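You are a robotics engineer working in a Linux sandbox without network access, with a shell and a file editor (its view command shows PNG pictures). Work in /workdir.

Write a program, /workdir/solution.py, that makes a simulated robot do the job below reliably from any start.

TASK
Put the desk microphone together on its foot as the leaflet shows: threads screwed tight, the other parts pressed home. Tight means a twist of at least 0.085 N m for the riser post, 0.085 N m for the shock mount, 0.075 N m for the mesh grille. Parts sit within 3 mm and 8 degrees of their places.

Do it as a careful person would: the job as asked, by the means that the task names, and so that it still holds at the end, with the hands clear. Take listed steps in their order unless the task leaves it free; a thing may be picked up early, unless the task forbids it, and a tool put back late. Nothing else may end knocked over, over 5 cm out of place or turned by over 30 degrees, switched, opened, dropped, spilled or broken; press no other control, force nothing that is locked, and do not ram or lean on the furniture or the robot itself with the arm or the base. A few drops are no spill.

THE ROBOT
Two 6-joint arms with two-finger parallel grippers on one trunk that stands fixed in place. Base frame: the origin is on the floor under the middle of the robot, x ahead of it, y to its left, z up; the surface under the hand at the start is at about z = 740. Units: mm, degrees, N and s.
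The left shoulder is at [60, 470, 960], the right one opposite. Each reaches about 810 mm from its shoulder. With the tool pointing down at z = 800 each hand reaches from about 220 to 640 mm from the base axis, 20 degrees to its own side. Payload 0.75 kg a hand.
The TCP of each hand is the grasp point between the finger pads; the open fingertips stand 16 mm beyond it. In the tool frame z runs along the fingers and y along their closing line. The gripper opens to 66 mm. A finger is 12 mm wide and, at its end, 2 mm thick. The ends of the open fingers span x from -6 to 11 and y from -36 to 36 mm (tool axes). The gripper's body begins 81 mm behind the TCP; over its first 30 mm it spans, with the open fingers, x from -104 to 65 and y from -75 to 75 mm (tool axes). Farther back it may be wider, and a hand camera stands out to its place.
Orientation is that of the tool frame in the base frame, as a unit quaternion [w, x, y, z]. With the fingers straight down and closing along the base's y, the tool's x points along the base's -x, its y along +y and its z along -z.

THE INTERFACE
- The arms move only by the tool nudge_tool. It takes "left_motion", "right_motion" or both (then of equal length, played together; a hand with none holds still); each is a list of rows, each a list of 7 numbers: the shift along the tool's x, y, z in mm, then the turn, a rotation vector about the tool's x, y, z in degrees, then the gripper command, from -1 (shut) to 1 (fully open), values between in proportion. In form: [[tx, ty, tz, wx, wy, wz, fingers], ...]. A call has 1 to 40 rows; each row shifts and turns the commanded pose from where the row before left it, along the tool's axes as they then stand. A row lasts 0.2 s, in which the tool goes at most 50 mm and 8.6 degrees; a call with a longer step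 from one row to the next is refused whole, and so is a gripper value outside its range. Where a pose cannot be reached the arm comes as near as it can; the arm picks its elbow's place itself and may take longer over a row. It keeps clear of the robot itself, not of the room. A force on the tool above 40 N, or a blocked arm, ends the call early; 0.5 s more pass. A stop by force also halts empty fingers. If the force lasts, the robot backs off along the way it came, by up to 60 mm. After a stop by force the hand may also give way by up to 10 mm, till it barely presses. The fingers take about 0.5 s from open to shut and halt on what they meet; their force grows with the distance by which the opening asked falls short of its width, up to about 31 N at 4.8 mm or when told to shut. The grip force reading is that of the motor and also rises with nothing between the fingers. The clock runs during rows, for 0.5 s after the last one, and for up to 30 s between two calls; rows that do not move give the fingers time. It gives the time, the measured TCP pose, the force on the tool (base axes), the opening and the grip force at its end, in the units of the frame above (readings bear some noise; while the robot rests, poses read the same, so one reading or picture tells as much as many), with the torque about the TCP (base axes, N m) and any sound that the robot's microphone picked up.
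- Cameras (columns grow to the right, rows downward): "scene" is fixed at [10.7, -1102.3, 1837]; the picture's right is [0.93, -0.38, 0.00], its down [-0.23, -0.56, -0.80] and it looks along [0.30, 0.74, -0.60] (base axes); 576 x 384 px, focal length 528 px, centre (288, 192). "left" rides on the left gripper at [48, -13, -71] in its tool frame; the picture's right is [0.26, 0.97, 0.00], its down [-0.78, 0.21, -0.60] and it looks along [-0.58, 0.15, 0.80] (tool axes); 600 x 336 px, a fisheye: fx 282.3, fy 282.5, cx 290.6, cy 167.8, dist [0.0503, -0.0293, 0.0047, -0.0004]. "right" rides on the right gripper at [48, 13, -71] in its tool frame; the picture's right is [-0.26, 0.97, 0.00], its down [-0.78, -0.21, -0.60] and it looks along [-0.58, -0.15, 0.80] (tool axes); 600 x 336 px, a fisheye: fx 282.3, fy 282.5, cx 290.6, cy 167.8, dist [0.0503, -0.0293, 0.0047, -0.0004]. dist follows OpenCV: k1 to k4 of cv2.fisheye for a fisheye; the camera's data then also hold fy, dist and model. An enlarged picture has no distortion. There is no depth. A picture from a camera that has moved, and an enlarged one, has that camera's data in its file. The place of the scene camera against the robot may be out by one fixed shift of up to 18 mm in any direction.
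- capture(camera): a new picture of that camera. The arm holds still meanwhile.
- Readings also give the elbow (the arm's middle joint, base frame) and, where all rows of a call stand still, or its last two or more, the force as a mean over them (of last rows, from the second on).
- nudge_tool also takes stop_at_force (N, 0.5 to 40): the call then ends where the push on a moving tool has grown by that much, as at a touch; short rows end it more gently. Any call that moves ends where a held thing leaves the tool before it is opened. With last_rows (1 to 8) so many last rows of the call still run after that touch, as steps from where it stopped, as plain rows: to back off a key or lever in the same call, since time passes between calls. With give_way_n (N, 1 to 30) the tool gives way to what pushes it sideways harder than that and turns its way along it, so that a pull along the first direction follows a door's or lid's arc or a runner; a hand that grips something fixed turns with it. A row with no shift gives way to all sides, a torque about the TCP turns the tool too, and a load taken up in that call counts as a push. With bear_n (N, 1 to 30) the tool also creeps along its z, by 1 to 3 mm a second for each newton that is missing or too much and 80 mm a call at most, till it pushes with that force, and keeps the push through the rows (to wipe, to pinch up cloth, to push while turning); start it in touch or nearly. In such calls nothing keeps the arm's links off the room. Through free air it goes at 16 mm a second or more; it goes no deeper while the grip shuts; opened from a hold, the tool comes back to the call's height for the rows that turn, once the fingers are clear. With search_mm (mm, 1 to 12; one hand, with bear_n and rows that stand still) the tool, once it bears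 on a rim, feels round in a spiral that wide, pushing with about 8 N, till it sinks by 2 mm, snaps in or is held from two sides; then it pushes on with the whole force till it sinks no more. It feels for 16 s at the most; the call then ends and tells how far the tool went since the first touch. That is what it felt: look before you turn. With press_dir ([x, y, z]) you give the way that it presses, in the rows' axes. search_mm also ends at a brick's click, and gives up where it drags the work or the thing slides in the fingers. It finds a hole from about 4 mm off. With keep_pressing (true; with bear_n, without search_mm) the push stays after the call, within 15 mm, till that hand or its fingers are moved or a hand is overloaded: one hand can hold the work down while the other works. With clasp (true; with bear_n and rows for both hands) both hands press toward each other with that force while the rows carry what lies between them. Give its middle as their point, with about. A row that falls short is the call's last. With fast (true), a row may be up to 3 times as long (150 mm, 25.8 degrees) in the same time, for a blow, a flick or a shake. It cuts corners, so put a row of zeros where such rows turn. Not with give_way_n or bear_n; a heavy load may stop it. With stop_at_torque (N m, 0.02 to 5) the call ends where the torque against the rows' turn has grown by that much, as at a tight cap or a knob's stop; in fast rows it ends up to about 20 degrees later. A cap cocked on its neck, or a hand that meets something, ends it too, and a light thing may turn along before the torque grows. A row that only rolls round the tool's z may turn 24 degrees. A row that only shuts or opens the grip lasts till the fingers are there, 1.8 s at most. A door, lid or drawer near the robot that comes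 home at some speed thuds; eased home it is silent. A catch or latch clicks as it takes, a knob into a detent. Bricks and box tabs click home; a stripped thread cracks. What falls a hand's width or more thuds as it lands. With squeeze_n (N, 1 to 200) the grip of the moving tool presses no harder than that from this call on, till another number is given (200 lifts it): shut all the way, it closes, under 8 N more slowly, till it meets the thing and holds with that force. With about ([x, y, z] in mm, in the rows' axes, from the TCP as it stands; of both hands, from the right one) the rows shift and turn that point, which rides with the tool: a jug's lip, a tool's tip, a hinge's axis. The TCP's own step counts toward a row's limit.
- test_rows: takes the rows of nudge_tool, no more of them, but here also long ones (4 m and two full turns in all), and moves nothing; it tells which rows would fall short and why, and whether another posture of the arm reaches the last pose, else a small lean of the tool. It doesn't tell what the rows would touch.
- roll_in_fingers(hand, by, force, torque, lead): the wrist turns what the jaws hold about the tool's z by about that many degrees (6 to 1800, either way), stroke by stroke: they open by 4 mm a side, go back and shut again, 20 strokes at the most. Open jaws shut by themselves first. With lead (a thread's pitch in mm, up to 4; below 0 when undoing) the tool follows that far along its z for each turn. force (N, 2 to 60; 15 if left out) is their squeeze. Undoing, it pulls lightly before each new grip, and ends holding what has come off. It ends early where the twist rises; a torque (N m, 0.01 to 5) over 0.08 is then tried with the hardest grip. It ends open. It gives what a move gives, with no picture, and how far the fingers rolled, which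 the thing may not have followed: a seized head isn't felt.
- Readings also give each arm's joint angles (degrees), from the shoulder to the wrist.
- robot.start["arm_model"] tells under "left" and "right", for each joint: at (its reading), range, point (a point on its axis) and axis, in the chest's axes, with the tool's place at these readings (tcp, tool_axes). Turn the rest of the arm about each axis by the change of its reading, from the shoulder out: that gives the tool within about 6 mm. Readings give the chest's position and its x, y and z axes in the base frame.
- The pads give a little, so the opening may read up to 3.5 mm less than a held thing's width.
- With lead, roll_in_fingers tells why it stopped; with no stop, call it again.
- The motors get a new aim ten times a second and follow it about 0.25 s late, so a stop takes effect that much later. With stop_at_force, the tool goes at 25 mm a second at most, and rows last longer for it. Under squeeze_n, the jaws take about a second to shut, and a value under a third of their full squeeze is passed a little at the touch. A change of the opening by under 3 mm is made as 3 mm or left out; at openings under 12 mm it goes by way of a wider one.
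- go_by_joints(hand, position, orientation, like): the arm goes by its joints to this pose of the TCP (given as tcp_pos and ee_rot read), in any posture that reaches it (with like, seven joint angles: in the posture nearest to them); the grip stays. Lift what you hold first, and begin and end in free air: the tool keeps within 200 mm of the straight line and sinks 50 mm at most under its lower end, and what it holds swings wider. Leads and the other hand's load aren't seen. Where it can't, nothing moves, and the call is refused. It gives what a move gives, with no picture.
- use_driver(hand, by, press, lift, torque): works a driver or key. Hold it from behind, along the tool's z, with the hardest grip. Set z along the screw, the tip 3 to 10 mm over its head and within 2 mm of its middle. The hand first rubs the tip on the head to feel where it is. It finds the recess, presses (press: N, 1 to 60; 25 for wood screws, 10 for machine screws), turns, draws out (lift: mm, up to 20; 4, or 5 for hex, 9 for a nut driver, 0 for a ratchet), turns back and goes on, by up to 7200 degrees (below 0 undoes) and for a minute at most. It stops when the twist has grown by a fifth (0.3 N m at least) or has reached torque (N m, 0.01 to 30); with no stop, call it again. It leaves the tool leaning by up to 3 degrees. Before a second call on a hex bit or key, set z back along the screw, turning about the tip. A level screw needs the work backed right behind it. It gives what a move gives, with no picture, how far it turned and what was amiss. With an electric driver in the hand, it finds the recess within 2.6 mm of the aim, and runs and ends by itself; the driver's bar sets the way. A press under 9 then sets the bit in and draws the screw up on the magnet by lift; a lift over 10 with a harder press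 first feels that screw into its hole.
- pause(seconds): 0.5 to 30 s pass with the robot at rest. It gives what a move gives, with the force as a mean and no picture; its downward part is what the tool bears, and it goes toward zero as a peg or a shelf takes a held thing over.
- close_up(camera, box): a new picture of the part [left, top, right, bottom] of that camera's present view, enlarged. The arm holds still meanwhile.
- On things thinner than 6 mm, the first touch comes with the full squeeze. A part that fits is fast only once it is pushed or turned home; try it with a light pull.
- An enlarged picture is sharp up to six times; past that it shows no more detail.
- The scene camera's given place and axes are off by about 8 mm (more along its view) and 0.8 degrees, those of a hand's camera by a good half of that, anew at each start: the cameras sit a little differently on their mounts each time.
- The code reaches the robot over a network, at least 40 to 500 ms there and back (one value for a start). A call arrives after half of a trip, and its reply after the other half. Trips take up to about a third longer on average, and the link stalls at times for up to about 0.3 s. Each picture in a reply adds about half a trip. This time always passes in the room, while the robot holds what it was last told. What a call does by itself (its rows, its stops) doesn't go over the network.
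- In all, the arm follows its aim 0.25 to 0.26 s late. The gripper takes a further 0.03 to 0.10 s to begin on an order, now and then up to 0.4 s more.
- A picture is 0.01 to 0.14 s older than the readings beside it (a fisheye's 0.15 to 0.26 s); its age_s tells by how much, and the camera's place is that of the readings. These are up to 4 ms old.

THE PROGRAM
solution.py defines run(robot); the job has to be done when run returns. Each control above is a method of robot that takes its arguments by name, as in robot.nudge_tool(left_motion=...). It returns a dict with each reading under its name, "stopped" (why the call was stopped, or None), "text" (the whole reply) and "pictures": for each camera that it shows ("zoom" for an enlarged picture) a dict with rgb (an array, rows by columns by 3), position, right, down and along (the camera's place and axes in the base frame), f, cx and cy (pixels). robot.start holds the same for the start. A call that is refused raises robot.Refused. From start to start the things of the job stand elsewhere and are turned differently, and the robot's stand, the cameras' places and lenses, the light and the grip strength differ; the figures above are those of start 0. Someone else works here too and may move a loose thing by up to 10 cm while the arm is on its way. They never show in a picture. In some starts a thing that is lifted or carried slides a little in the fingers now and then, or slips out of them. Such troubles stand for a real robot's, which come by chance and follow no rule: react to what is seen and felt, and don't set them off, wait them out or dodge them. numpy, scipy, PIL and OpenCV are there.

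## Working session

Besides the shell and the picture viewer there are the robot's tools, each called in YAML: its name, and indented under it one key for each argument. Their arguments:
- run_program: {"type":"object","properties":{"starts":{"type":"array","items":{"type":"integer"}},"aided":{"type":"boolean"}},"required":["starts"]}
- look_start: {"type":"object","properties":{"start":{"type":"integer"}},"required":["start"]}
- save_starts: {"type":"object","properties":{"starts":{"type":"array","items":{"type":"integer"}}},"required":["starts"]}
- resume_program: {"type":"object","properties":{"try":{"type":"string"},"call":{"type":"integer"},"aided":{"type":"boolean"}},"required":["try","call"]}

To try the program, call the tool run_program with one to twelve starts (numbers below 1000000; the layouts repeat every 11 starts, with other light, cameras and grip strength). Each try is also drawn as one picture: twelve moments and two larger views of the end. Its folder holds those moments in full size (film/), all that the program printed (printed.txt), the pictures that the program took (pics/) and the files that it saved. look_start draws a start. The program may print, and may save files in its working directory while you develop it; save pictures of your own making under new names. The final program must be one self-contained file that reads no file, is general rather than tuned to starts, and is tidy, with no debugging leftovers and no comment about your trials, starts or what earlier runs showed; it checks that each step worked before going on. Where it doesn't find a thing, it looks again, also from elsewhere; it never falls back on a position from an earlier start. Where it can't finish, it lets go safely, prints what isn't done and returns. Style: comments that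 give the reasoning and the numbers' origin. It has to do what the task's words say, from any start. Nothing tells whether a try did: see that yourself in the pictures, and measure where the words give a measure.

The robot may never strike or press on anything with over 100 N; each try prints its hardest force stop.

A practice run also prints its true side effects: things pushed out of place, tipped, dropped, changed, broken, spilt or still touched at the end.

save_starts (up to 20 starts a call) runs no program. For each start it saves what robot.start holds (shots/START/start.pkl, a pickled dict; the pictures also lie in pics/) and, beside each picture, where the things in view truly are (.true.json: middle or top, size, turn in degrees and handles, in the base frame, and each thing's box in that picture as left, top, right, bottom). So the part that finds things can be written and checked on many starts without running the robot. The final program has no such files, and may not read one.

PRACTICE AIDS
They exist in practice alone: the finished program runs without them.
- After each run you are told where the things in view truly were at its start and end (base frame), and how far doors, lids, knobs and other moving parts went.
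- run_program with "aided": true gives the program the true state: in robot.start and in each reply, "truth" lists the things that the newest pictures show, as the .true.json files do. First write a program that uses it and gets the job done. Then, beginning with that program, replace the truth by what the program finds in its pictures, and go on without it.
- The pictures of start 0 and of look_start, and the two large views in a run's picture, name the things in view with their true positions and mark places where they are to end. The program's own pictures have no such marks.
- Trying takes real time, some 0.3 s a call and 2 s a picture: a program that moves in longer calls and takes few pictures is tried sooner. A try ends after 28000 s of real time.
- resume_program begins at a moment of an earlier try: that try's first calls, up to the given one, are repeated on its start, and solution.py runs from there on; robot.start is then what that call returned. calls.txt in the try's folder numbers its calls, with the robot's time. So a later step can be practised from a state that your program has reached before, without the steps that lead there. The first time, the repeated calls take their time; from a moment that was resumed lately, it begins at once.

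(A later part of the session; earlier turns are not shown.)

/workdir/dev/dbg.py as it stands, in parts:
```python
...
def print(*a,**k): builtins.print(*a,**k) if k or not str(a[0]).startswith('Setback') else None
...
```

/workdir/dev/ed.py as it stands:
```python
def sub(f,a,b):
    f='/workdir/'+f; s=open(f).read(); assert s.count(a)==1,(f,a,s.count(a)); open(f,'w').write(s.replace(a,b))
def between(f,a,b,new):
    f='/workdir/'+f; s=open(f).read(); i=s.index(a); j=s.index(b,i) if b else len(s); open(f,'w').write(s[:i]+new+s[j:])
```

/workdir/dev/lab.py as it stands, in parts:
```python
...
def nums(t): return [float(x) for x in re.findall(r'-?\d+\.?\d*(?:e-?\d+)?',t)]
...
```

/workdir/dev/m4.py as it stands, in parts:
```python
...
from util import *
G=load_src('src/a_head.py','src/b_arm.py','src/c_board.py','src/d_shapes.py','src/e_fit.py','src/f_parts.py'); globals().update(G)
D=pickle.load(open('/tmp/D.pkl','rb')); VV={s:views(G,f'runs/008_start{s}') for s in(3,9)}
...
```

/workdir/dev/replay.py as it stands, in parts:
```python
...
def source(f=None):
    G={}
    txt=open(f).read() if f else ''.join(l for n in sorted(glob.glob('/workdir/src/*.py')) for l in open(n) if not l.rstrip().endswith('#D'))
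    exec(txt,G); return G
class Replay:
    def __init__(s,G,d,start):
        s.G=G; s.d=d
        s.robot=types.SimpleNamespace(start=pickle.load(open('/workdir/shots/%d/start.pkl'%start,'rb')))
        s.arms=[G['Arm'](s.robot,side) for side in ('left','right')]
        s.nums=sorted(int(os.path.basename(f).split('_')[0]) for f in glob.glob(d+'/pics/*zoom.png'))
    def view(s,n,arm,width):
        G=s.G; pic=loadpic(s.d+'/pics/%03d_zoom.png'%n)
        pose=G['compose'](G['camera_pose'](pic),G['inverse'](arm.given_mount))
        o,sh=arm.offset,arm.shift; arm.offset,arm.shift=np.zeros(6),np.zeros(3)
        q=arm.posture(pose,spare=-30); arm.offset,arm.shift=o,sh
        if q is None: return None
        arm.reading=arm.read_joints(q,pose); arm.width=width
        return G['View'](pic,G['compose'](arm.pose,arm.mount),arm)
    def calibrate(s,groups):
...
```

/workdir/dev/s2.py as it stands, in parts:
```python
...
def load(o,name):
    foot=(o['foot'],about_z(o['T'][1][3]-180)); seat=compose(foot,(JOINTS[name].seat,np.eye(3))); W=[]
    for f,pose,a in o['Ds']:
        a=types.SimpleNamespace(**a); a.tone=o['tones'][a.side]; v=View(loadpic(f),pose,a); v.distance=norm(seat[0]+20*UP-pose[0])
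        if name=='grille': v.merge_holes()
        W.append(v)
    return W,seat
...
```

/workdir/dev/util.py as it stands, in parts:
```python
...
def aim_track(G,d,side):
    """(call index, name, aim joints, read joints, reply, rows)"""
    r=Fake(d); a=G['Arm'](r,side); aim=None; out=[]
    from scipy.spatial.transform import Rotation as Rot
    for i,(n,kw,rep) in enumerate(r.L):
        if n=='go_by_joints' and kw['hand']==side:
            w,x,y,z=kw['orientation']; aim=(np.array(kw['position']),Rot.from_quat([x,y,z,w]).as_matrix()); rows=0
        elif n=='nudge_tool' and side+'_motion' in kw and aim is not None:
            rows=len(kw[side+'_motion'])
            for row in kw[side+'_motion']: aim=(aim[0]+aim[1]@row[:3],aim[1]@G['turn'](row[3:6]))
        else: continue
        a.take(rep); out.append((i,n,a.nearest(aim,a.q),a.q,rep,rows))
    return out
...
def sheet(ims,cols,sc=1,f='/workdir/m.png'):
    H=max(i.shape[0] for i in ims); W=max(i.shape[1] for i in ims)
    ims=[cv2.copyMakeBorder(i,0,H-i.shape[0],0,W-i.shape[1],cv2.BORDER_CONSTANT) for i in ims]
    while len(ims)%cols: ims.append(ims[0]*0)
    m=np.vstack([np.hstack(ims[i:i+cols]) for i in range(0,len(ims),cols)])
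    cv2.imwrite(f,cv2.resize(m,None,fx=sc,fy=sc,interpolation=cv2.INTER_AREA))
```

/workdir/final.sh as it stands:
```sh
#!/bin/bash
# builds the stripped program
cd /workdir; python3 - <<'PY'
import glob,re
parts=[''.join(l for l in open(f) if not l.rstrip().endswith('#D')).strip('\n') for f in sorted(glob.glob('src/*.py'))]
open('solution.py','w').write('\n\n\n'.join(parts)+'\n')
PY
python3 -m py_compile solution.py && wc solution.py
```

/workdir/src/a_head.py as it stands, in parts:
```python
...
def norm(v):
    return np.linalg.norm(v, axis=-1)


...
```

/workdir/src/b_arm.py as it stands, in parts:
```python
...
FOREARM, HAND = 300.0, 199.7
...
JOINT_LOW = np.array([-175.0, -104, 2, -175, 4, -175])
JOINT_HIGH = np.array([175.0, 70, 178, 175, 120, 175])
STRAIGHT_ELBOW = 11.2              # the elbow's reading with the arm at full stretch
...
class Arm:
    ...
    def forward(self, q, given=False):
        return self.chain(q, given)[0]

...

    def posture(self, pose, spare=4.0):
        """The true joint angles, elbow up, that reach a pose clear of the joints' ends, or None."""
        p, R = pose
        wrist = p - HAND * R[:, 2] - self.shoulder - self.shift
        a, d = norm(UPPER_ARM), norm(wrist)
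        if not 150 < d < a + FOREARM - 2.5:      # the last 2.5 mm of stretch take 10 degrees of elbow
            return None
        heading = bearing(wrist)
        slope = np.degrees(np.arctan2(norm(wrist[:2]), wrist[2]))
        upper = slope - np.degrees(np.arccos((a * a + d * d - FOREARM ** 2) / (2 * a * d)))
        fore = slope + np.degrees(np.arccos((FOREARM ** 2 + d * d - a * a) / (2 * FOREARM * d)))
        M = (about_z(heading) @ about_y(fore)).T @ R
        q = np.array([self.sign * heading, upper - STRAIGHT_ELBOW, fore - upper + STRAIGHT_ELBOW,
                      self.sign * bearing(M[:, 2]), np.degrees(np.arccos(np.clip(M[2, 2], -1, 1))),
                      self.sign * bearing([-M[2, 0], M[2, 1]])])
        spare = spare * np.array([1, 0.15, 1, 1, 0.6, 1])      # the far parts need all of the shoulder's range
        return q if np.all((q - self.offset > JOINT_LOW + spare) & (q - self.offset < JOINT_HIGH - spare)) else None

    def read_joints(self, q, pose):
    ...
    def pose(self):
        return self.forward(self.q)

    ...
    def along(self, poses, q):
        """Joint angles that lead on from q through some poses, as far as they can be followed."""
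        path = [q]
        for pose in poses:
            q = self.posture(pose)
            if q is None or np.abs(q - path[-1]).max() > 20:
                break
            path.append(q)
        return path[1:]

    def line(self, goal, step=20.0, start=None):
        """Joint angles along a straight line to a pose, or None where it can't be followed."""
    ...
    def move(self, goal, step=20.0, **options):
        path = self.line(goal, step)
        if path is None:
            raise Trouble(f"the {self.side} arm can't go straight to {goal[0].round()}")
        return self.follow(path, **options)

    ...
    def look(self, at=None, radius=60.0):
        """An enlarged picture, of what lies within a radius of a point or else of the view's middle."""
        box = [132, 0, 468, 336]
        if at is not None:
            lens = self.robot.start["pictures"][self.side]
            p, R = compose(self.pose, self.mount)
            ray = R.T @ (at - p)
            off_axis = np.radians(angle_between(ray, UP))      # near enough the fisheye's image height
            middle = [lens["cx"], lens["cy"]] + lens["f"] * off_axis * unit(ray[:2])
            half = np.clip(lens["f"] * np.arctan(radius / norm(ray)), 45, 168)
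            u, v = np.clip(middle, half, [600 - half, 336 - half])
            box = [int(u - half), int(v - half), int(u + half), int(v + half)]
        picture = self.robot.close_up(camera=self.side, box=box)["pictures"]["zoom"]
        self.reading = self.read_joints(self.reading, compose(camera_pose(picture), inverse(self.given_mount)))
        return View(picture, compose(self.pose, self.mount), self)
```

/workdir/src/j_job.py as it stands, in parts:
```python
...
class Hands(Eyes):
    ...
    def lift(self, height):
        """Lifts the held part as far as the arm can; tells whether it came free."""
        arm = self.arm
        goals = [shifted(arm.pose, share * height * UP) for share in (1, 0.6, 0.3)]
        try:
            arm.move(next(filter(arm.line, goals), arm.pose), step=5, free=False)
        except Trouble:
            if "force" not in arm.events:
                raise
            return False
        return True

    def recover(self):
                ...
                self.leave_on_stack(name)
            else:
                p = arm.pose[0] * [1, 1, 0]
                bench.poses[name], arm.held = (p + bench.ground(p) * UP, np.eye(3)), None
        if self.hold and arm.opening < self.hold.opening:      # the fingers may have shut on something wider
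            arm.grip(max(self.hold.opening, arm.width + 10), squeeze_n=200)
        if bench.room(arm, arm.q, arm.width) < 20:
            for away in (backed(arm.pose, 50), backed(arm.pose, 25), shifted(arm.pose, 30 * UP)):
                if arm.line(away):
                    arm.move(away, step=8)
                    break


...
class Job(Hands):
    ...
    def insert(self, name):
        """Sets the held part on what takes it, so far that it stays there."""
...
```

```bash
cd /workdir; awk '{print}' runs/050_start141/calls.txt | sed -n '560,703p' | awk '{printf "%s %s %s | ", $1,$2,substr($4,1,5)}'; echo; ls runs/050_start141/film; ls runs/050_start141/pics | grep png | tail -32 | tr '\n' ' '
```

```text
560 1521.6 close | 561 1524.0 nudge | 562 1526.4 nudge | 563 1528.2 nudge | 564 1529.8 nudge | 565 1531.4 nudge | 566 1533.1 nudge | 567 1534.7 nudge | 568 1537.5 nudge | 569 1544.2 nudge | 570 1544.7 close | 571 1547.5 nudge | 572 1550.6 nudge | 573 1551.1 close | 574 1555.2 nudge | 575 1555.8 close | 576 1559.0 nudge | 577 1559.5 close | 578 1562.6 nudge | 579 1564.6 nudge | 580 1566.1 nudge | 581 1567.7 nudge | 582 1569.3 nudge | 583 1570.8 nudge | 584 1572.2 nudge | 585 1573.8 nudge | 586 1575.4 nudge | 587 1578.9 nudge | 588 1580.8 nudge | 589 1583.7 nudge | 590 1587.4 nudge | 591 1587.9 close | 592 1593.1 nudge | 593 1593.6 close | 594 1601.7 nudge | 595 1602.2 close | 596 1604.8 nudge | 597 1606.2 nudge | 598 1607.5 nudge | 599 1610.2 nudge | 600 1611.4 go_by | 601 1613.8 nudge | 602 1617.5 nudge | 603 1618.0 close | 604 1622.3 nudge | 605 1622.8 close | 606 1629.9 nudge | 607 1630.4 close | 608 1636.9 nudge | 609 1637.4 close | 610 1657.7 nudge | 611 1658.2 close | 612 1660.9 nudge | 613 1663.3 nudge | 614 1665.2 nudge | 615 1668.2 nudge | 616 1669.4 go_by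 | 617 1671.2 nudge | 618 1674.0 nudge | 619 1680.4 nudge | 620 1680.8 close | 621 1689.2 nudge | 622 1689.7 close | 623 1699.0 nudge | 624 1699.5 close | 625 1706.2 nudge | 626 1706.7 close | 627 1717.9 nudge | 628 1722.9 nudge | 629 1723.4 close | 630 1725.9 nudge | 631 1727.6 nudge | 632 1730.0 nudge | 633 1731.8 nudge | 634 1733.0 go_by | 635 1734.2 go_by | 636 1735.4 go_by | 637 1736.6 go_by | 638 1737.9 go_by | 639 1739.1 go_by | 640 1740.3 go_by | 641 1741.5 go_by | 642 1742.7 go_by | 643 1744.0 go_by | 644 1747.5 nudge | 645 1748.1 close | 646 1758.5 nudge | 647 1760.1 nudge | 648 1760.6 close | 649 1764.0 nudge | 650 1766.2 nudge | 651 1767.8 nudge | 652 1769.8 nudge | 653 1771.6 nudge | 654 1773.4 nudge | 655 1776.2 nudge | 656 1783.1 nudge | 657 1783.6 close | 658 1790.2 nudge | 659 1790.7 close | 660 1797.5 nudge | 661 1798.0 close | 662 1803.0 nudge | 663 1803.4 close | 664 1817.7 nudge | 665 1818.2 close | 666 1820.7 nudge | 667 1822.1 nudge | 668 1824.3 nudge | 669 1826.2 nudge | 670 1829.0 nudge | 671 1836.4 nudge | 672 1836.9 close | 673 1840.2 nudge | 674 1842.9 nudge | 675 1843.4 close | 676 1847.3 nudge | 677 1847.8 close | 678 1850.8 nudge | 679 1851.2 close | 680 1855.3 nudge | 681 1856.9 nudge | 682 1858.3 nudge | 683 1859.9 nudge | 684 1862.3 nudge | 685 1862.8 close | 686 1881.4 nudge | 687 1882.6 go_by | 688 1883.0 close | 689 1886.2 nudge | 690 1888.3 nudge | 691 1890.1 nudge | 692 1892.0 nudge | 693 1893.8 nudge | 694 1896.0 nudge | 695 1897.3 go_by | 696 1899.1 nudge | 697 1902.0 nudge | 698 1905.8 nudge | 699 1906.3 close | 700 1911.6 nudge | 701 1912.1 close | 702 1916.1 go_by | 703 1921.8 nudge | 
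00_0s.png
01_52s.png
02_88s.png
03_179s.png
04_303s.png
05_424s.png
06_666s.png
07_883s.png
08_1091s.png
09_1356s.png
10_1587s.png
11_1922s.png
629_zoom.png 632_zoom.png 634_zoom.png 636_zoom.png 651_zoom.png 653_zoom.png 655_zoom.png 663_zoom.png 665_zoom.png 667_zoom.png 669_zoom.png 671_zoom.png 681_zoom.png 683_zoom.png 685_zoom.png 687_zoom.png 690_zoom.png 706_zoom.png 710_zoom.png 719_zoom.png 721_zoom.png 723_zoom.png 725_zoom.png 727_zoom.png 734_zoom.png 737_zoom.png 739_zoom.png 741_zoom.png 748_zoom.png 751_zoom.png 762_zoom.png 764_zoom.png 
```

View /workdir/runs/050_start133/film.png

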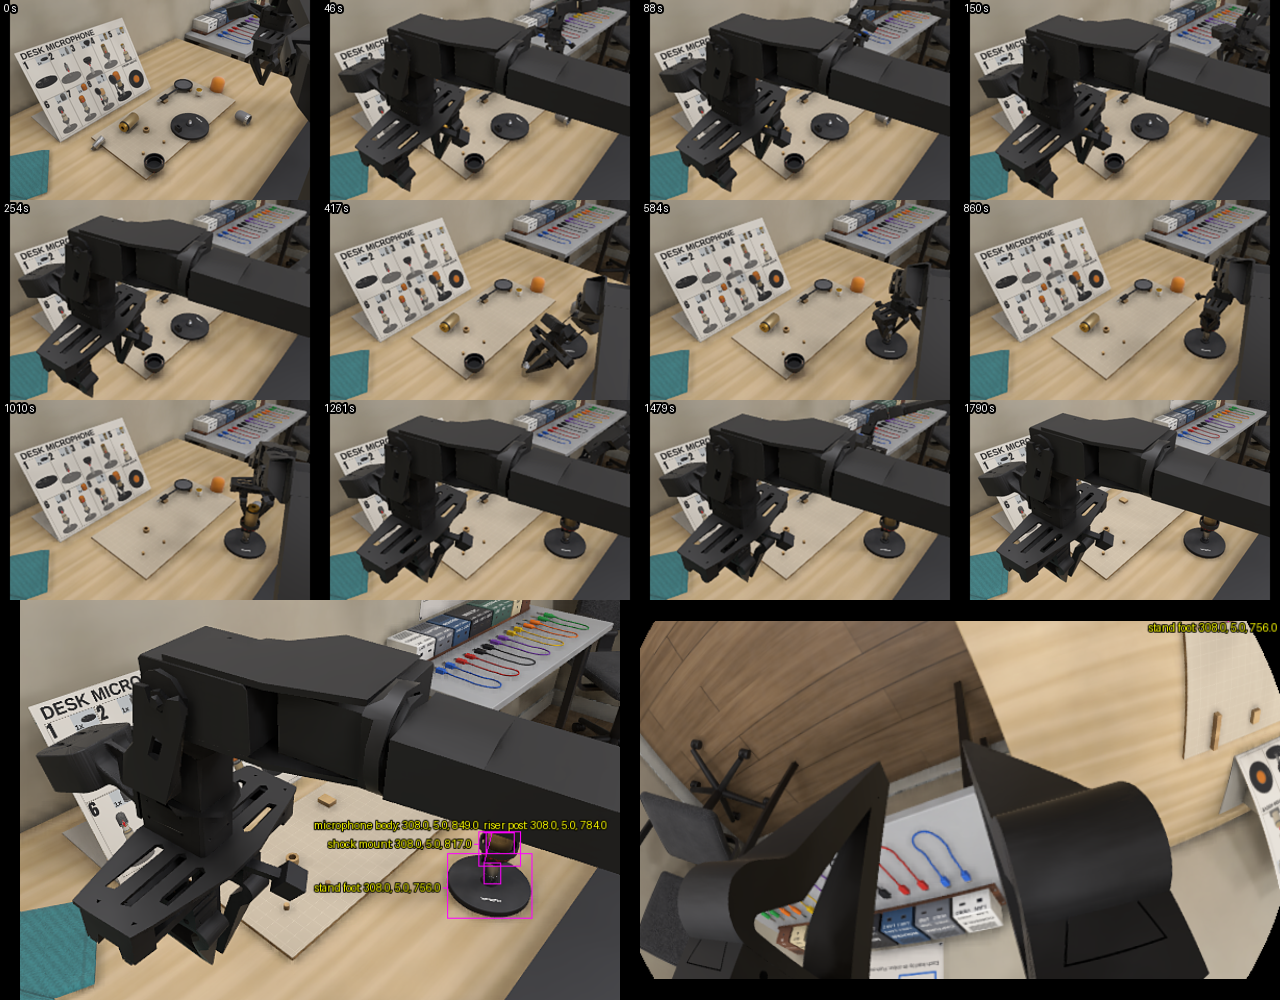

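save_starts:
  starts: [141,134]

```text
shots/141: start.pkl, pics/000_scene.true.json, pics/000_right.true.json, pics/000_left.true.json
shots/134: start.pkl, pics/000_scene.true.json, pics/000_right.true.json, pics/000_left.true.json
```

```bash
cd /workdir && cat > /tmp/sh.py <<'E'
import sys,os; sys.path.insert(0,'dev')
from util import *
ims=[]
def add(d,n):
    im=cv2.imread(d+'/pics/%03d_zoom.png'%n); im=cv2.resize(im,(320,320),interpolation=cv2.INTER_AREA); cv2.putText(im,d[-3:]+' '+str(n),(3,16),0,0.6,(0,0,255),2); ims.append(im)
d='runs/050_start133'; ns=sorted(int(os.path.basename(f).split('_')[0]) for f in glob.glob(d+'/pics/*zoom.png'))
for n in ns[-22:-16]+ns[-4:]: add(d,n)
d='runs/050_start141'
for n in (681,683,685,687,690,706,710,719,762,764): add(d,n)
sheet(ims,5)
E
python3 /tmp/sh.py
cat > /tmp/r141.py <<'E'
import sys; sys.path.insert(0,'/workdir/dev')
from replay import *
np.set_printoptions(precision=2,suppress=True,linewidth=200)
G=source(); r=Replay(G,'/workdir/runs/050_start141',141)
print(r.nums[:20])
r.calibrate([r.nums[:8],r.nums[8:16]]); b=r.bench; L,R=r.arms
print(R.offset,R.shift,b.board[0])
for n in (690,706,710):
    v=r.view(n,R,30); print(n,'q',R.q,'reading',R.reading,'pose',R.pose[0],R.pose[1][:,2], 'wrist d',np.linalg.norm(R.pose[0]-G['HAND']*R.pose[1][:,2]-R.shoulder-R.shift), np.linalg.norm(G['UPPER_ARM'])+300)
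    if n==706:
        for dz in range(-70,20,5):
            q=R.posture(G['shifted'](R.pose,dz*G['UP']),spare=-30); print('   ',dz,None if q is None else q-R.offset, R.posture(G['shifted'](R.pose,dz*G['UP'])) is not None)
E
python3 /tmp/r141.py
```

```text
[7, 10, 14, 18, 21, 25, 29, 33, 38, 42, 46, 49, 53, 57, 60, 64, 69, 71, 74, 76]
left 8
right 7
[-0.64 -0.12  0.17  2.56  1.2   3.07] [ 0.   -0.96  0.2 ] [559.63 -27.06 748.  ]
690 q [ 19.97  57.14  48.52  29.69  58.04 -84.42] reading [ 20.6   57.25  48.34  27.14  56.85 -87.49] pose [ 628.39 -175.15  821.77] [ 0.15  0.5  -0.85] wrist d 574.0605596678779 605.8532368636958
706 q [ 22.63  65.81  27.86  27.22  66.96 -76.47] reading [ 23.26  65.93  27.68  24.66  65.77 -79.55] pose [ 641.45 -137.54  841.5 ] [ 0.15  0.52 -0.84] wrist d 599.4866211337368 605.8532368636958
    -70 [ 23.26  71.63  29.73  26.48  58.93 -83.62] False
    -65 [ 23.26  71.06  29.9   26.38  59.27 -83.41] False
    -60 [ 23.26  70.52  30.03  26.26  59.64 -83.18] False
    -55 [ 23.26  70.01  30.11  26.15  60.02 -82.93] False
    -50 [ 23.26  69.51  30.14  26.02  60.43 -82.68] False
    -45 [ 23.26  69.04  30.12  25.9   60.86 -82.42] True
    -40 [ 23.26  68.59  30.05  25.77  61.31 -82.14] True
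    -35 [ 23.26  68.17  29.94  25.64  61.78 -81.85] True
    -30 [ 23.26  67.77  29.78  25.51  62.28 -81.56] True
    -25 [ 23.26  67.4   29.56  25.37  62.8  -81.25] True
    -20 [ 23.26  67.05  29.3   25.23  63.34 -80.93] True
    -15 [ 23.26  66.73  28.98  25.09  63.91 -80.6 ] True
    -10 [ 23.26  66.44  28.6   24.95  64.5  -80.26] True
    -5 [ 23.26  66.18  28.16  24.81  65.12 -79.91] True
    0 [ 23.26  65.96  27.66  24.66  65.77 -79.55] True
    5 [ 23.26  65.77  27.08  24.52  66.45 -79.17] True
    10 [ 23.26  65.61  26.42  24.37  67.17 -78.77] True
    15 [ 23.26  65.51  25.68  24.22  67.93 -78.36] True
710 q [ 58.21  35.85  91.99 -22.77  67.9  111.84] reading [ 58.85  35.96  91.82 -25.33  66.71 108.76] pose [ 339.79 -155.47  803.64] [ 0.19 -0.38 -0.91] wrist d 461.53099150358224 605.8532368636958
```

View /workdir/m.png

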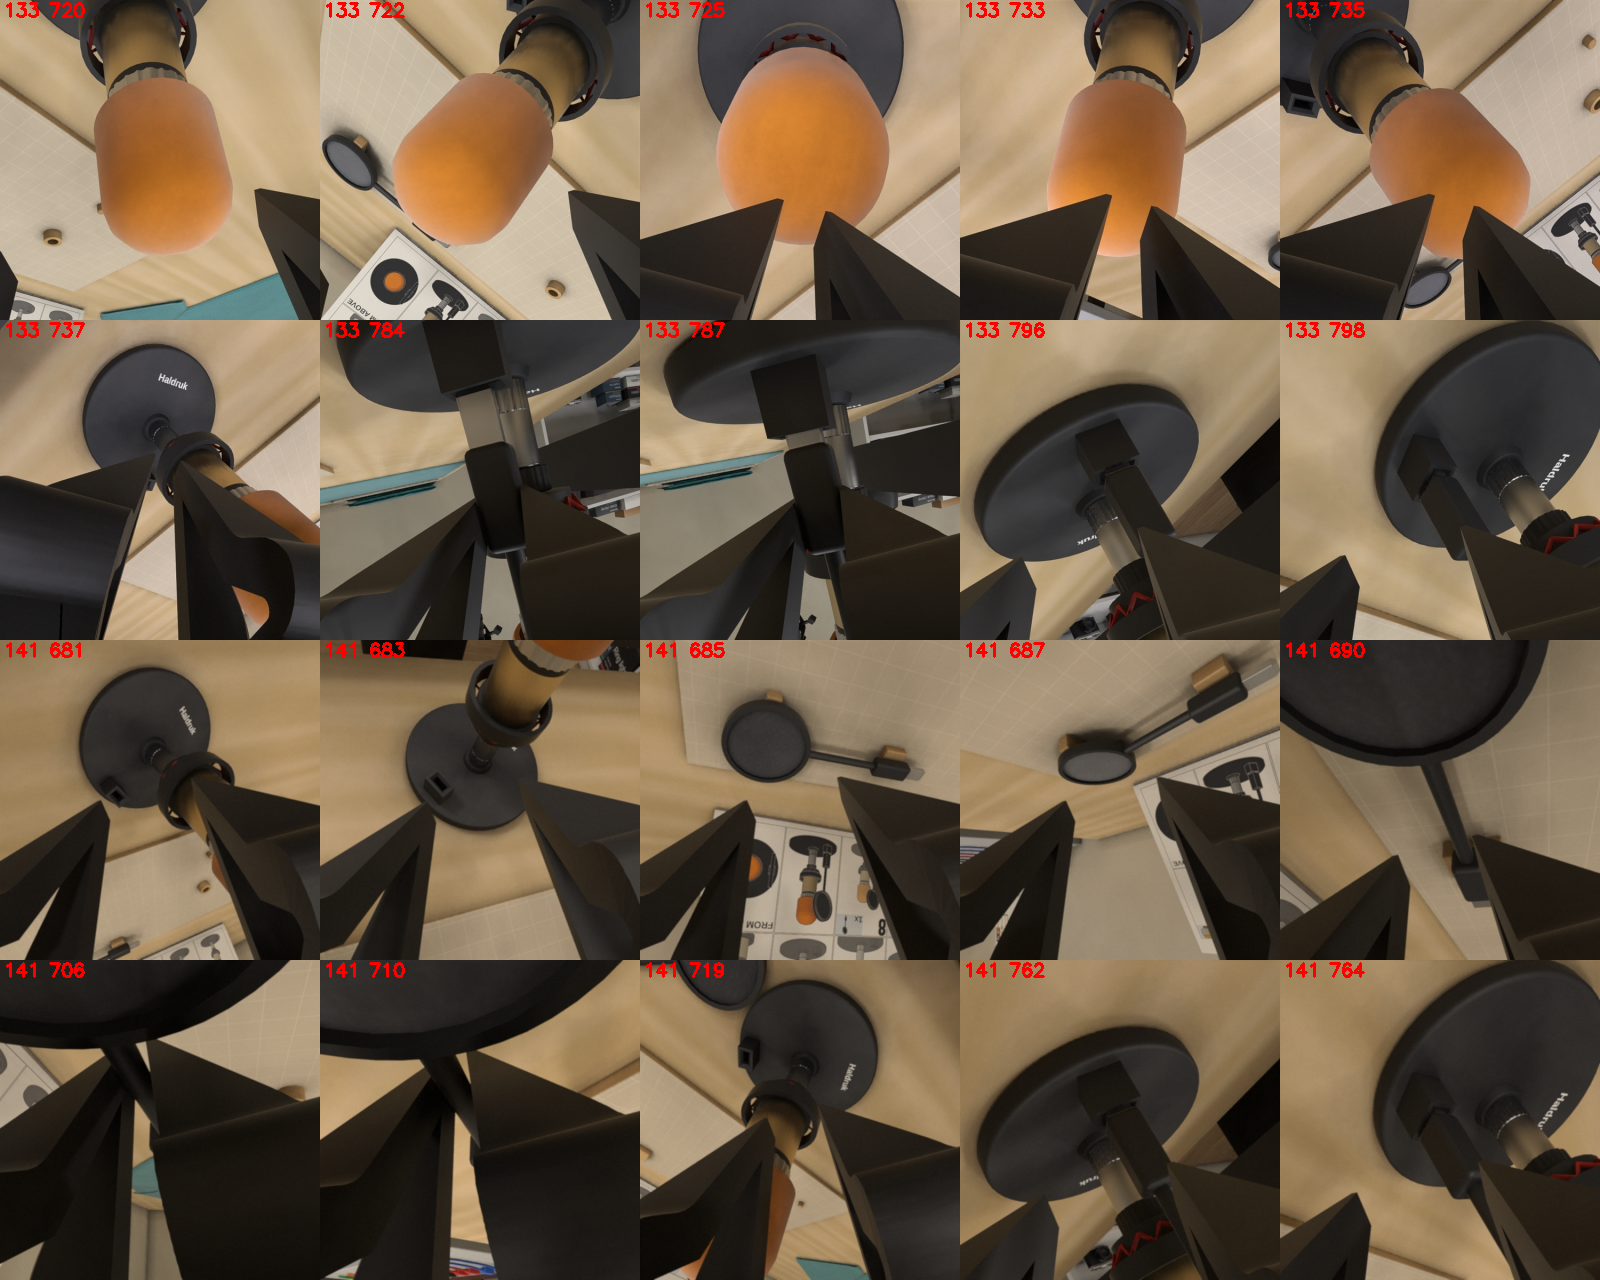

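```bash
cd /workdir && python3 - <<'E'
import sys; sys.path.insert(0,'dev')
from ed import *
sub('src/b_arm.py','''    def posture(self, pose, spare=4.0):
        """The true joint angles, elbow up, that reach a pose clear of the joints' ends, or None."""''','''    def overstep(self, q, spare=4.0):
        """By how many degrees each joint is too near to one of its ends."""
        spare = spare * np.array([1, 0.15, 1, 1, 0.6, 1])      # the far parts need all of the shoulder's range
        over = np.maximum(JOINT_LOW - q + self.offset, q - self.offset - JOINT_HIGH) + spare
        over[2] = max(over[2], STRAIGHT_ELBOW + 10.4 - q[2])      # these last degrees give only 2.5 mm of reach
        return over

    def posture(self, pose, spare=4.0, allowed=0.0):
        """The true joint angles, elbow up, that reach a pose clear of the joints' ends, or None."""''')
sub('src/b_arm.py','''        if not 150 < d < a + FOREARM - 2.5:      # the last 2.5 mm of stretch take 10 degrees of elbow
''','''        if not 150 < d < a + FOREARM:
''')
sub('src/b_arm.py','''        spare = spare * np.array([1, 0.15, 1, 1, 0.6, 1])      # the far parts need all of the shoulder's range
        return q if np.all((q - self.offset > JOINT_LOW + spare) & (q - self.offset < JOINT_HIGH - spare)) else None
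''','''        return q if np.all(self.overstep(q, spare) < allowed) else None
''')
sub('src/b_arm.py','''        path = [q]
        for pose in poses:
            q = self.posture(pose)
''','''        path = [q]
        allowed = np.maximum(self.overstep(q) + 0.3, 0)      # a joint that has strayed too far needs a way back
        for pose in poses:
            q = self.posture(pose, allowed=allowed)
''')
E
cat > /tmp/t141.py <<'E'
import sys,time; sys.path.insert(0,'/workdir/dev')
from replay import *
np.set_printoptions(precision=2,suppress=True,linewidth=200)
arms=[]
for f in ('/workdir/dev/final_049.py',None):
    G=source(f); r=Replay(G,'/workdir/runs/050_start141',141); R=r.arms[1]
    R.offset=np.array([-0.64,-0.12,0.17,2.56,1.2,3.07]); R.shift=np.array([0,-0.96,0.2]); arms.append(R)
    r.view(690,R,30); Rt=R.pose[1]; r.view(706,R,30); Rt2=R.pose[1]
    for p,Rr in (([638,-144,769.],Rt),([638,-144,772.],Rt2),([640,-142,776.],Rt2),([642,-140,785.],Rt2),([645,-135,800.],Rt2)):
        q=R.posture((np.array(p),Rr),spare=-30) if f else R.posture((np.array(p),Rr),allowed=99)
        if q is None: print('  none'); continue
        R.reading=q-R.offset
        print('old' if f else 'new',R.reading,[R.line(G['shifted'](R.pose,h*G['UP']),s) is not None for h,s in ((38,6),(50,20),(50,5),(0,5))])
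# the same postures are accepted as before
rng=np.random.default_rng(0); diff=n=0; T=[0,0]
for _ in range(30000):
    q=rng.uniform([-90,-30,12,-179,1,-179],[120,80,170,179,130,179]); pose=arms[0].forward(q); sp=rng.choice([4,8,20]); res=[]
    for i,a in enumerate(arms):
        t=time.perf_counter(); res.append(a.posture(pose,sp)); T[i]+=time.perf_counter()-t
    n+=res[0] is not None; diff+=(res[0] is None)!=(res[1] is None) or (res[0] is not None and abs(res[0]-res[1]).max()>1e-9)
print(n,diff,T)
# from strayed postures: can the arm stay, lift, back off?
for name,j,lo,hi in (('shoulder',1,69.3,70),('elbow',2,17,21.8)):
    ok=np.zeros((2,3))
    for _ in range(200):
        q=np.array([22,66,27,27,66,-76.])+rng.normal(size=6)*[5,1,2,10,5,20]; q[j]=rng.uniform(lo,hi)
        for i,a in enumerate(arms):
            a.reading=q-a.offset*(j==2)
            ok[i]+=[a.line(g,5) is not None for g in (a.pose,G['shifted'](a.pose,15*G['UP']),G['backed'](a.pose,25))]
    print(name,ok/200)
E
python3 /tmp/t141.py; python3 - <<'E'
import pickle
s=pickle.load(open('/workdir/shots/141/start.pkl','rb')); print(s['arm_model']['right']['range'])
E
awk '{printf "%s %s %s | ", $1,$2,substr($4,1,5)}' runs/050_start134/calls.txt | cut -c3800-7200; ls runs/050_start134/pics | grep png | sed -n '70,150p' | tr '\n' ' '
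```

```text
old [ 23.12  69.59  33.96  25.85  57.45 -83.82] [True, True, True, False]
old [ 22.82  68.76  35.48  27.47  56.64 -85.72] [True, True, True, True]
old [ 22.92  69.52  33.15  26.96  57.95 -84.7 ] [True, True, True, False]
old [ 23.03  69.91  30.61  26.32  59.78 -83.39] [True, True, False, False]
old [ 23.36  71.55  24.4   25.12  63.65 -80.63] [False, False, False, False]
new [ 23.12  69.59  33.96  25.85  57.45 -83.82] [True, True, True, True]
new [ 22.82  68.76  35.48  27.47  56.64 -85.72] [True, True, True, True]
new [ 22.92  69.52  33.15  26.96  57.95 -84.7 ] [True, True, True, True]
new [ 23.03  69.91  30.61  26.32  59.78 -83.39] [True, True, True, True]
new [ 23.36  71.55  24.4   25.12  63.65 -80.63] [False, False, False, True]
16199 0 [1.5978721879509976, 1.6027177433425095]
shoulder [[0.12 0.49 1.  ]
 [1.   0.97 1.  ]]
elbow [[0.03 0.   0.86]
 [1.   0.   1.  ]]
[[-175.0, 175.0], [-104.0, 70.0], [0.0, 0.0], [2.0, 178.0], [-175.0, 175.0], [-105.0, 126.0], [-175.0, 175.0]]
nudge | 222 547.3 nudge | 223 547.7 close | 224 549.5 nudge | 225 550.8 nudge | 226 552.0 nudge | 227 553.3 nudge | 228 555.0 nudge | 229 556.3 nudge | 230 557.4 nudge | 231 559.5 nudge | 232 560.6 nudge | 233 562.1 nudge | 234 563.6 nudge | 235 565.7 nudge | 236 567.0 nudge | 237 568.5 nudge | 238 571.1 nudge | 239 572.3 go_by | 240 578.4 nudge | 241 578.7 close | 242 583.6 nudge | 243 584.0 close | 244 592.8 nudge | 245 597.6 nudge | 246 598.0 close | 247 603.2 nudge | 248 603.6 close | 249 609.7 nudge | 250 610.1 close | 251 612.5 nudge | 252 614.6 nudge | 253 616.2 nudge | 254 618.9 nudge | 255 623.7 nudge | 256 624.0 close | 257 626.9 nudge | 258 629.6 nudge | 259 630.0 close | 260 633.5 nudge | 261 633.9 close | 262 636.8 nudge | 263 637.2 close | 264 640.1 nudge | 265 641.9 nudge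 | 266 643.4 nudge | 267 644.9 nudge | 268 646.4 nudge | 269 647.9 nudge | 270 649.3 nudge | 271 650.8 nudge | 272 652.1 nudge | 273 653.6 nudge | 274 656.5 nudge | 275 656.9 close | 276 668.0 nudge | 277 669.1 go_by | 278 669.5 close | 279 672.6 nudge | 280 675.5 nudge | 281 675.9 close | 282 678.6 nudge | 283 679.8 go_by | 284 683.3 nudge | 285 683.6 close | 286 689.1 nudge | 287 689.5 close | 288 692.2 nudge | 289 694.3 nudge | 290 696.0 nudge | 291 697.7 nudge | 292 699.4 nudge | 293 702.1 nudge | 294 706.2 nudge | 295 706.6 close | 296 711.1 nudge | 297 711.5 close | 298 720.6 nudge | 299 721.0 close | 300 727.1 nudge | 301 727.5 close | 302 735.7 nudge | 303 736.1 close | 304 737.4 go_by | 305 741.8 nudge | 306 742.1 close | 307 746.9 nudge | 308 747.2 close | 309 756.8 nudge | 310 757.2 close | 311 761.9 nudge | 312 762.2 close | 313 769.4 nudge | 314 769.8 close | 315 774.7 nudge | 316 775.1 close | 317 780.4 nudge | 318 780.7 close | 319 786.2 nudge | 320 786.5 close | 321 791.7 nudge | 322 792.0 close | 323 799.1 nudge | 324 799.5 close | 325 801.8 nudge | 326 803.3 nudge | 327 804.8 nudge | 328 806.3 nudge | 329 807.7 nudge | 330 810.2 nudge | 331 811.9 nudge | 332 814.6 nudge | 333 820.0 nudge | 334 820.4 close | 335 823.1 nudge | 336 825.9 nudge | 337 826.2 close | 338 829.7 nudge | 339 830.1 close | 340 833.0 nudge | 341 833.4 close | 342 836.1 nudge | 343 838.0 nudge | 344 839.5 nudge | 345 841.0 nudge | 346 842.2 nudge | 347 843.6 nudge | 348 845.1 nudge | 349 846.5 nudge | 350 847.8 nudge | 351 849.1 nudge | 352 851.7 nudge | 353 852.1 close | 354 854.0 go_by | 355 855.6 nudge | 356 859.7 nudge | 357 860.3 close | 358 862.0 nudge | 359 863.3 nudge | 360 865.3 nudge | 361 866.6 nudge | 362 867.7 nudge | 363 877.6 nudge | 364 879.3 nudge | 365 880.4 nudge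 | 366 887.8 nudge | 367 888.2 close | 368 889.9 nudge | 369 891.2 nudge | 370 893.4 nudge | 371 894.6 nudge | 372 896.0 nudge | 373 905.9 nudge | 374 907.5 nudge | 375 908.7 nudge | 376 916.2 nudge | 377 916.5 close | 378 918.3 nudge | 379 919.6 nudge | 380 921.7 nudge | 381 923.0 nudge | 382 924.1 nudge | 383 932.3 nudge | 384 933.8 nudge | 385 934.9 nudge | 386 942.5 nudge | 387 942.8 close | 388 944.5 nudge | 389 946.0 nudge | 390 947.3 nudge | 391 949.4 nudge | 392 950.7 nudge | 393 951.8 nudge | 394 959.3 nudge | 395 961.0 nudge | 396 962.2 nudge | 397 969.6 nudge | 398 970.0 close | 399 971.7 nudge | 400 973.2 nudge | 401 975.2 nudge | 402 976.5 nudge | 403 977.6 nudge | 404 979.2 nudge | 405 980.2 nudge | 406 982.2 nudge | 407 983.7 nudge | 408 985.3 nudge | 409 986.6 nudge | 410 988.1
324_zoom.png 328_zoom.png 330_zoom.png 339_zoom.png 341_zoom.png 343_zoom.png 345_zoom.png 347_zoom.png 350_zoom.png 353_zoom.png 355_zoom.png 357_zoom.png 359_zoom.png 361_zoom.png 363_zoom.png 365_zoom.png 368_zoom.png 370_zoom.png 380_zoom.png 383_zoom.png 386_zoom.png 388_zoom.png 400_zoom.png 404_zoom.png 415_zoom.png 425_zoom.png 436_zoom.png 447_zoom.png 464_zoom.png 466_zoom.png 468_zoom.png 470_zoom.png 474_zoom.png 484_zoom.png 486_zoom.png 489_zoom.png 497_zoom.png 505_zoom.png 507_zoom.png 509_zoom.png 515_zoom.png 521_zoom.png 523_zoom.png 525_zoom.png 527_zoom.png 529_zoom.png 538_zoom.png 545_zoom.png 547_zoom.png 549_zoom.png 551_zoom.png 553_zoom.png 555_zoom.png 557_zoom.png 560_zoom.png 562_zoom.png 564_zoom.png 572_zoom.png 582_zoom.png 584_zoom.png 587_zoom.png 593_zoom.png 596_zoom.png 598_zoom.png 600_zoom.png 615_zoom.png 626_zoom.png 628_zoom.png 630_zoom.png 632_zoom.png 634_zoom.png 640_zoom.png 649_zoom.png 651_zoom.png 653_zoom.png 662_zoom.png 665_zoom.png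 667_zoom.png 669_zoom.png 677_zoom.png 680_zoom.png 
```

```bash
cd /workdir && python3 - <<'E'
import sys; sys.path.insert(0,'dev')
from ed import *
sub('src/j_job.py','arm.move(next(filter(arm.line, goals), arm.pose), step=5, free=False)','arm.move(next((goal for goal in goals if arm.line(goal, step=5)), arm.pose), step=5, free=False)')
sub('src/j_job.py','                if arm.line(away):','                if arm.line(away, step=8):')
E
ls runs/050_start134/pics | grep png | sed -n '50,80p' | tr '\n' ' '
cat > /tmp/sh.py <<'E'
import sys,os; sys.path.insert(0,'dev')
from util import *
d='runs/050_start134'; ns=sorted(int(os.path.basename(f).split('_')[0]) for f in glob.glob(d+'/pics/*zoom.png'))
calls=[l.split() for l in open(d+'/calls.txt')]; cu=[c[0] for c in calls if c[3]=='close_up']
ims=[]
for n,c in zip(ns,cu):
    if 150<=int(c)<=360:
        im=cv2.imread(d+'/pics/%03d_zoom.png'%n); im=cv2.resize(im,(200,200),interpolation=cv2.INTER_AREA); cv2.putText(im,c,(3,16),0,0.6,(0,0,255),2); ims.append(im)
sheet(ims,9)
print(' '.join(c[0]+':'+c[1] for c in calls if c[3]=='go_by_joints' and int(c[0])>60))
E
python3 /tmp/sh.py
```

```text
186_zoom.png 188_zoom.png 207_zoom.png 211_zoom.png 215_zoom.png 225_zoom.png 238_zoom.png 250_zoom.png 262_zoom.png 281_zoom.png 283_zoom.png 287_zoom.png 289_zoom.png 291_zoom.png 297_zoom.png 301_zoom.png 303_zoom.png 305_zoom.png 317_zoom.png 321_zoom.png 324_zoom.png 328_zoom.png 330_zoom.png 339_zoom.png 341_zoom.png 343_zoom.png 345_zoom.png 347_zoom.png 350_zoom.png 353_zoom.png 355_zoom.png 109:260.7 175:420.7 177:422.6 239:572.3 277:669.1 283:679.8 304:737.4 354:854.0 412:991.9 429:1050.0 465:1152.4 487:1226.8 565:1413.7 621:1545.4 628:1556.3 642:1586.1 709:1772.6 711:1774.5 773:1918.4 788:1964.0 823:2051.0 879:2220.9 884:2228.5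 891:2246.0
```

View /workdir/m.png

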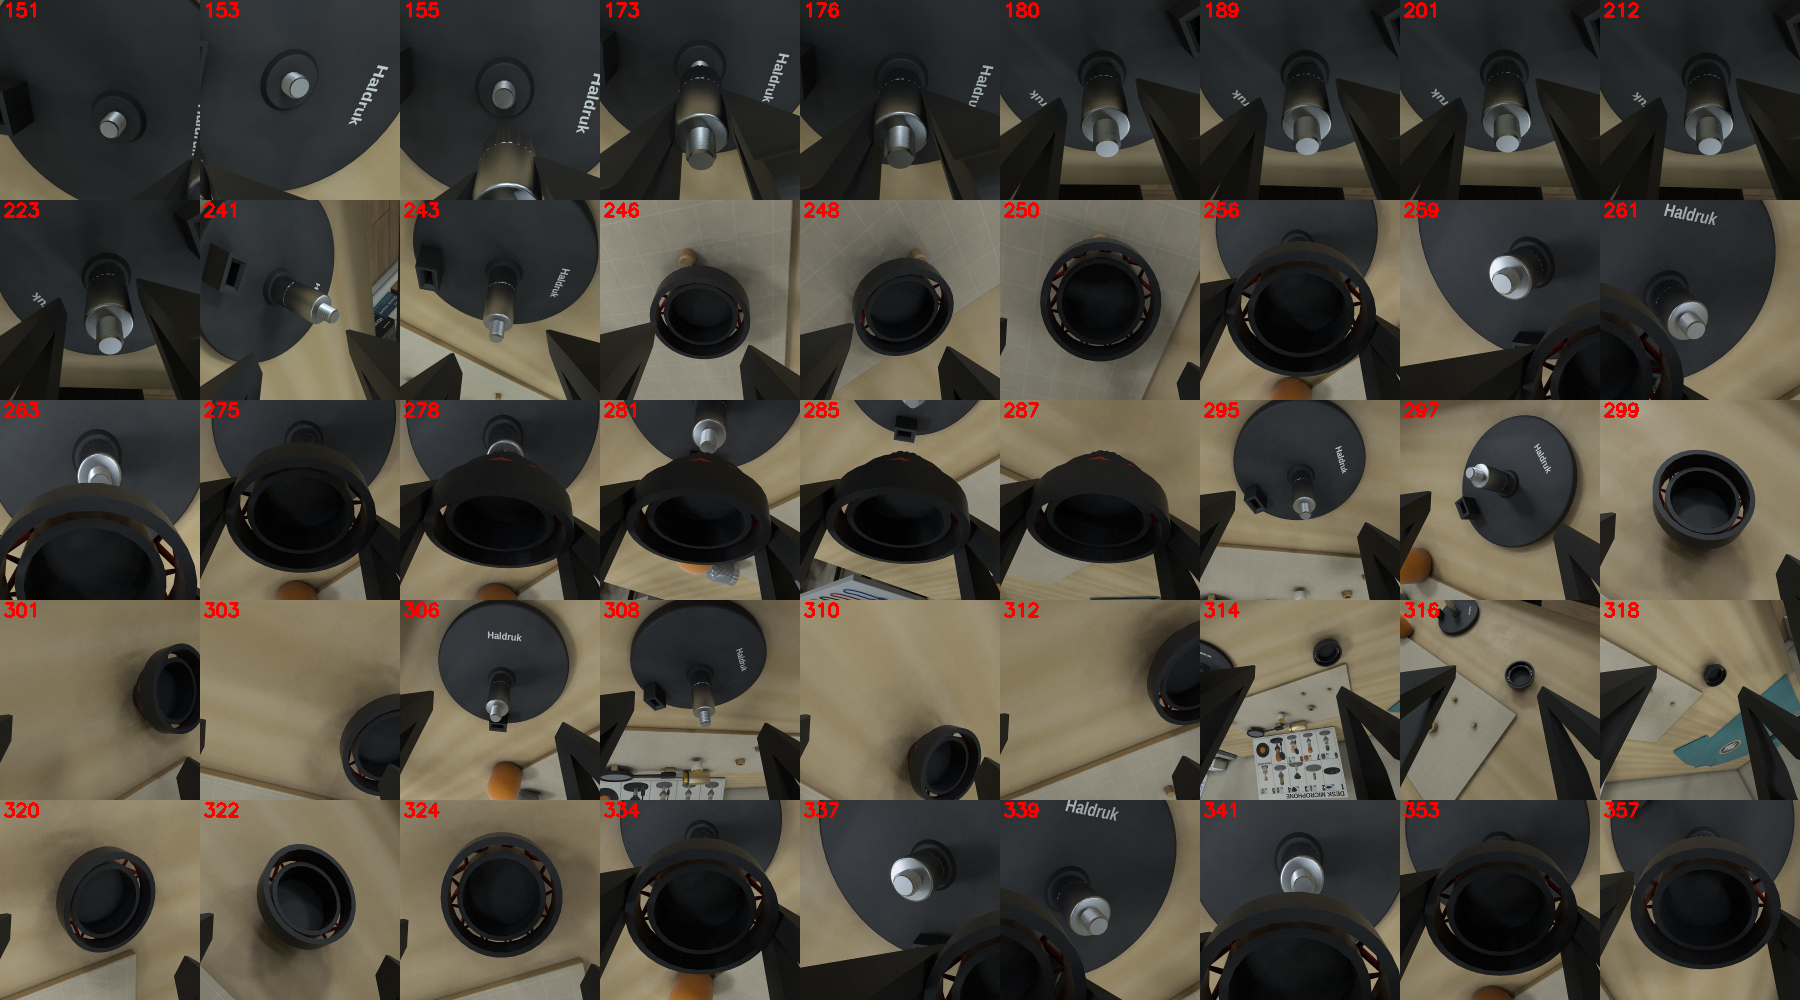

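```bash
cd /workdir && sed -i 's/150<=int(c)<=360/412<=int(c)<=570/' /tmp/sh.py && python3 /tmp/sh.py >/dev/null; awk '$1>=418 && $1<=500 {printf "%s %s %s | ", $1,$2,substr($4,1,5)}' runs/050_start134/calls.txt; ./final.sh && python3 dev/lint.py && timeout 300 python3 dev/fake.py 11 12 15 2>&1 | tail -4
```

```text
418 1015.0 close | 419 1022.7 nudge | 420 1023.1 close | 421 1033.7 nudge | 422 1036.6 nudge | 423 1037.0 close | 424 1039.3 nudge | 425 1040.8 nudge | 426 1043.1 nudge | 427 1044.8 nudge | 428 1048.9 nudge | 429 1050.0 go_by | 430 1051.6 nudge | 431 1054.3 nudge | 432 1058.1 nudge | 433 1058.5 close | 434 1066.4 nudge | 435 1066.8 close | 436 1078.1 nudge | 437 1079.4 nudge | 438 1079.8 close | 439 1082.0 nudge | 440 1083.3 nudge | 441 1085.6 nudge | 442 1087.8 nudge | 443 1090.5 nudge | 444 1099.1 nudge | 445 1099.5 close | 446 1102.4 nudge | 447 1104.5 nudge | 448 1106.3 nudge | 449 1107.8 nudge | 450 1109.5 nudge | 451 1112.2 nudge | 452 1114.6 nudge | 453 1115.0 close | 454 1119.1 nudge | 455 1119.5 close | 456 1124.8 nudge | 457 1125.2 close | 458 1127.5 nudge | 459 1129.8 nudge | 460 1131.4 nudge | 461 1134.1 nudge | 462 1141.4 nudge | 463 1141.8 close | 464 1151.3 nudge | 465 1152.4 go_by | 466 1154.2 nudge | 467 1159.2 nudge | 468 1159.6 close | 469 1167.6 nudge | 470 1168.0 close | 471 1178.3 nudge | 472 1178.7 close | 473 1184.4 nudge | 474 1184.8 close | 475 1201.0 nudge | 476 1201.4 close | 477 1203.7 nudge | 478 1205.0 nudge | 479 1206.5 nudge | 480 1208.7 nudge | 481 1210.4 nudge | 482 1213.2 nudge | 483 1219.5 nudge | 484 1219.8 close | 485 1223.8 nudge | 486 1225.7 nudge | 487 1226.8 go_by | 488 1228.7 nudge | 489 1231.4 nudge | 490 1235.7 nudge | 491 1236.1 close | 492 1241.3 nudge | 493 1241.6 close | 494 1249.6 nudge | 495 1250.0 close |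 496 1255.7 nudge | 497 1256.1 close | 498 1262.7 nudge | 499 1263.0 close | 500 1268.1 nudge |   2256  15981 121452 solution.py
undefined []
unused defs ['run']
unused globals []
unused attrs set()
long lines []
11 20s 2438 footL1 riseR2 riseR0 mounL3 bodyL0 bodyL1 bodyL0 capsL0 [draw grille False [ -86. -130.]->[ -86. -130.]] grilR0 grilR1 grilR0 foamR0 filtR7 filtR0
12 14s 2457 grilR0 footL1 riseL3 riseL2 riseL0 mounL0 bodyL1 bodyL0 capsR0 capsR0 grilR0 foamR0 filtR7 filtR1
15 10s 2369 footR1 riseL3 riseL0 mounL0 bodyL2 bodyL1 bodyL0 capsL2 capsL0 grilR0 grilR0 foamR0 filtR4 filtR1
```

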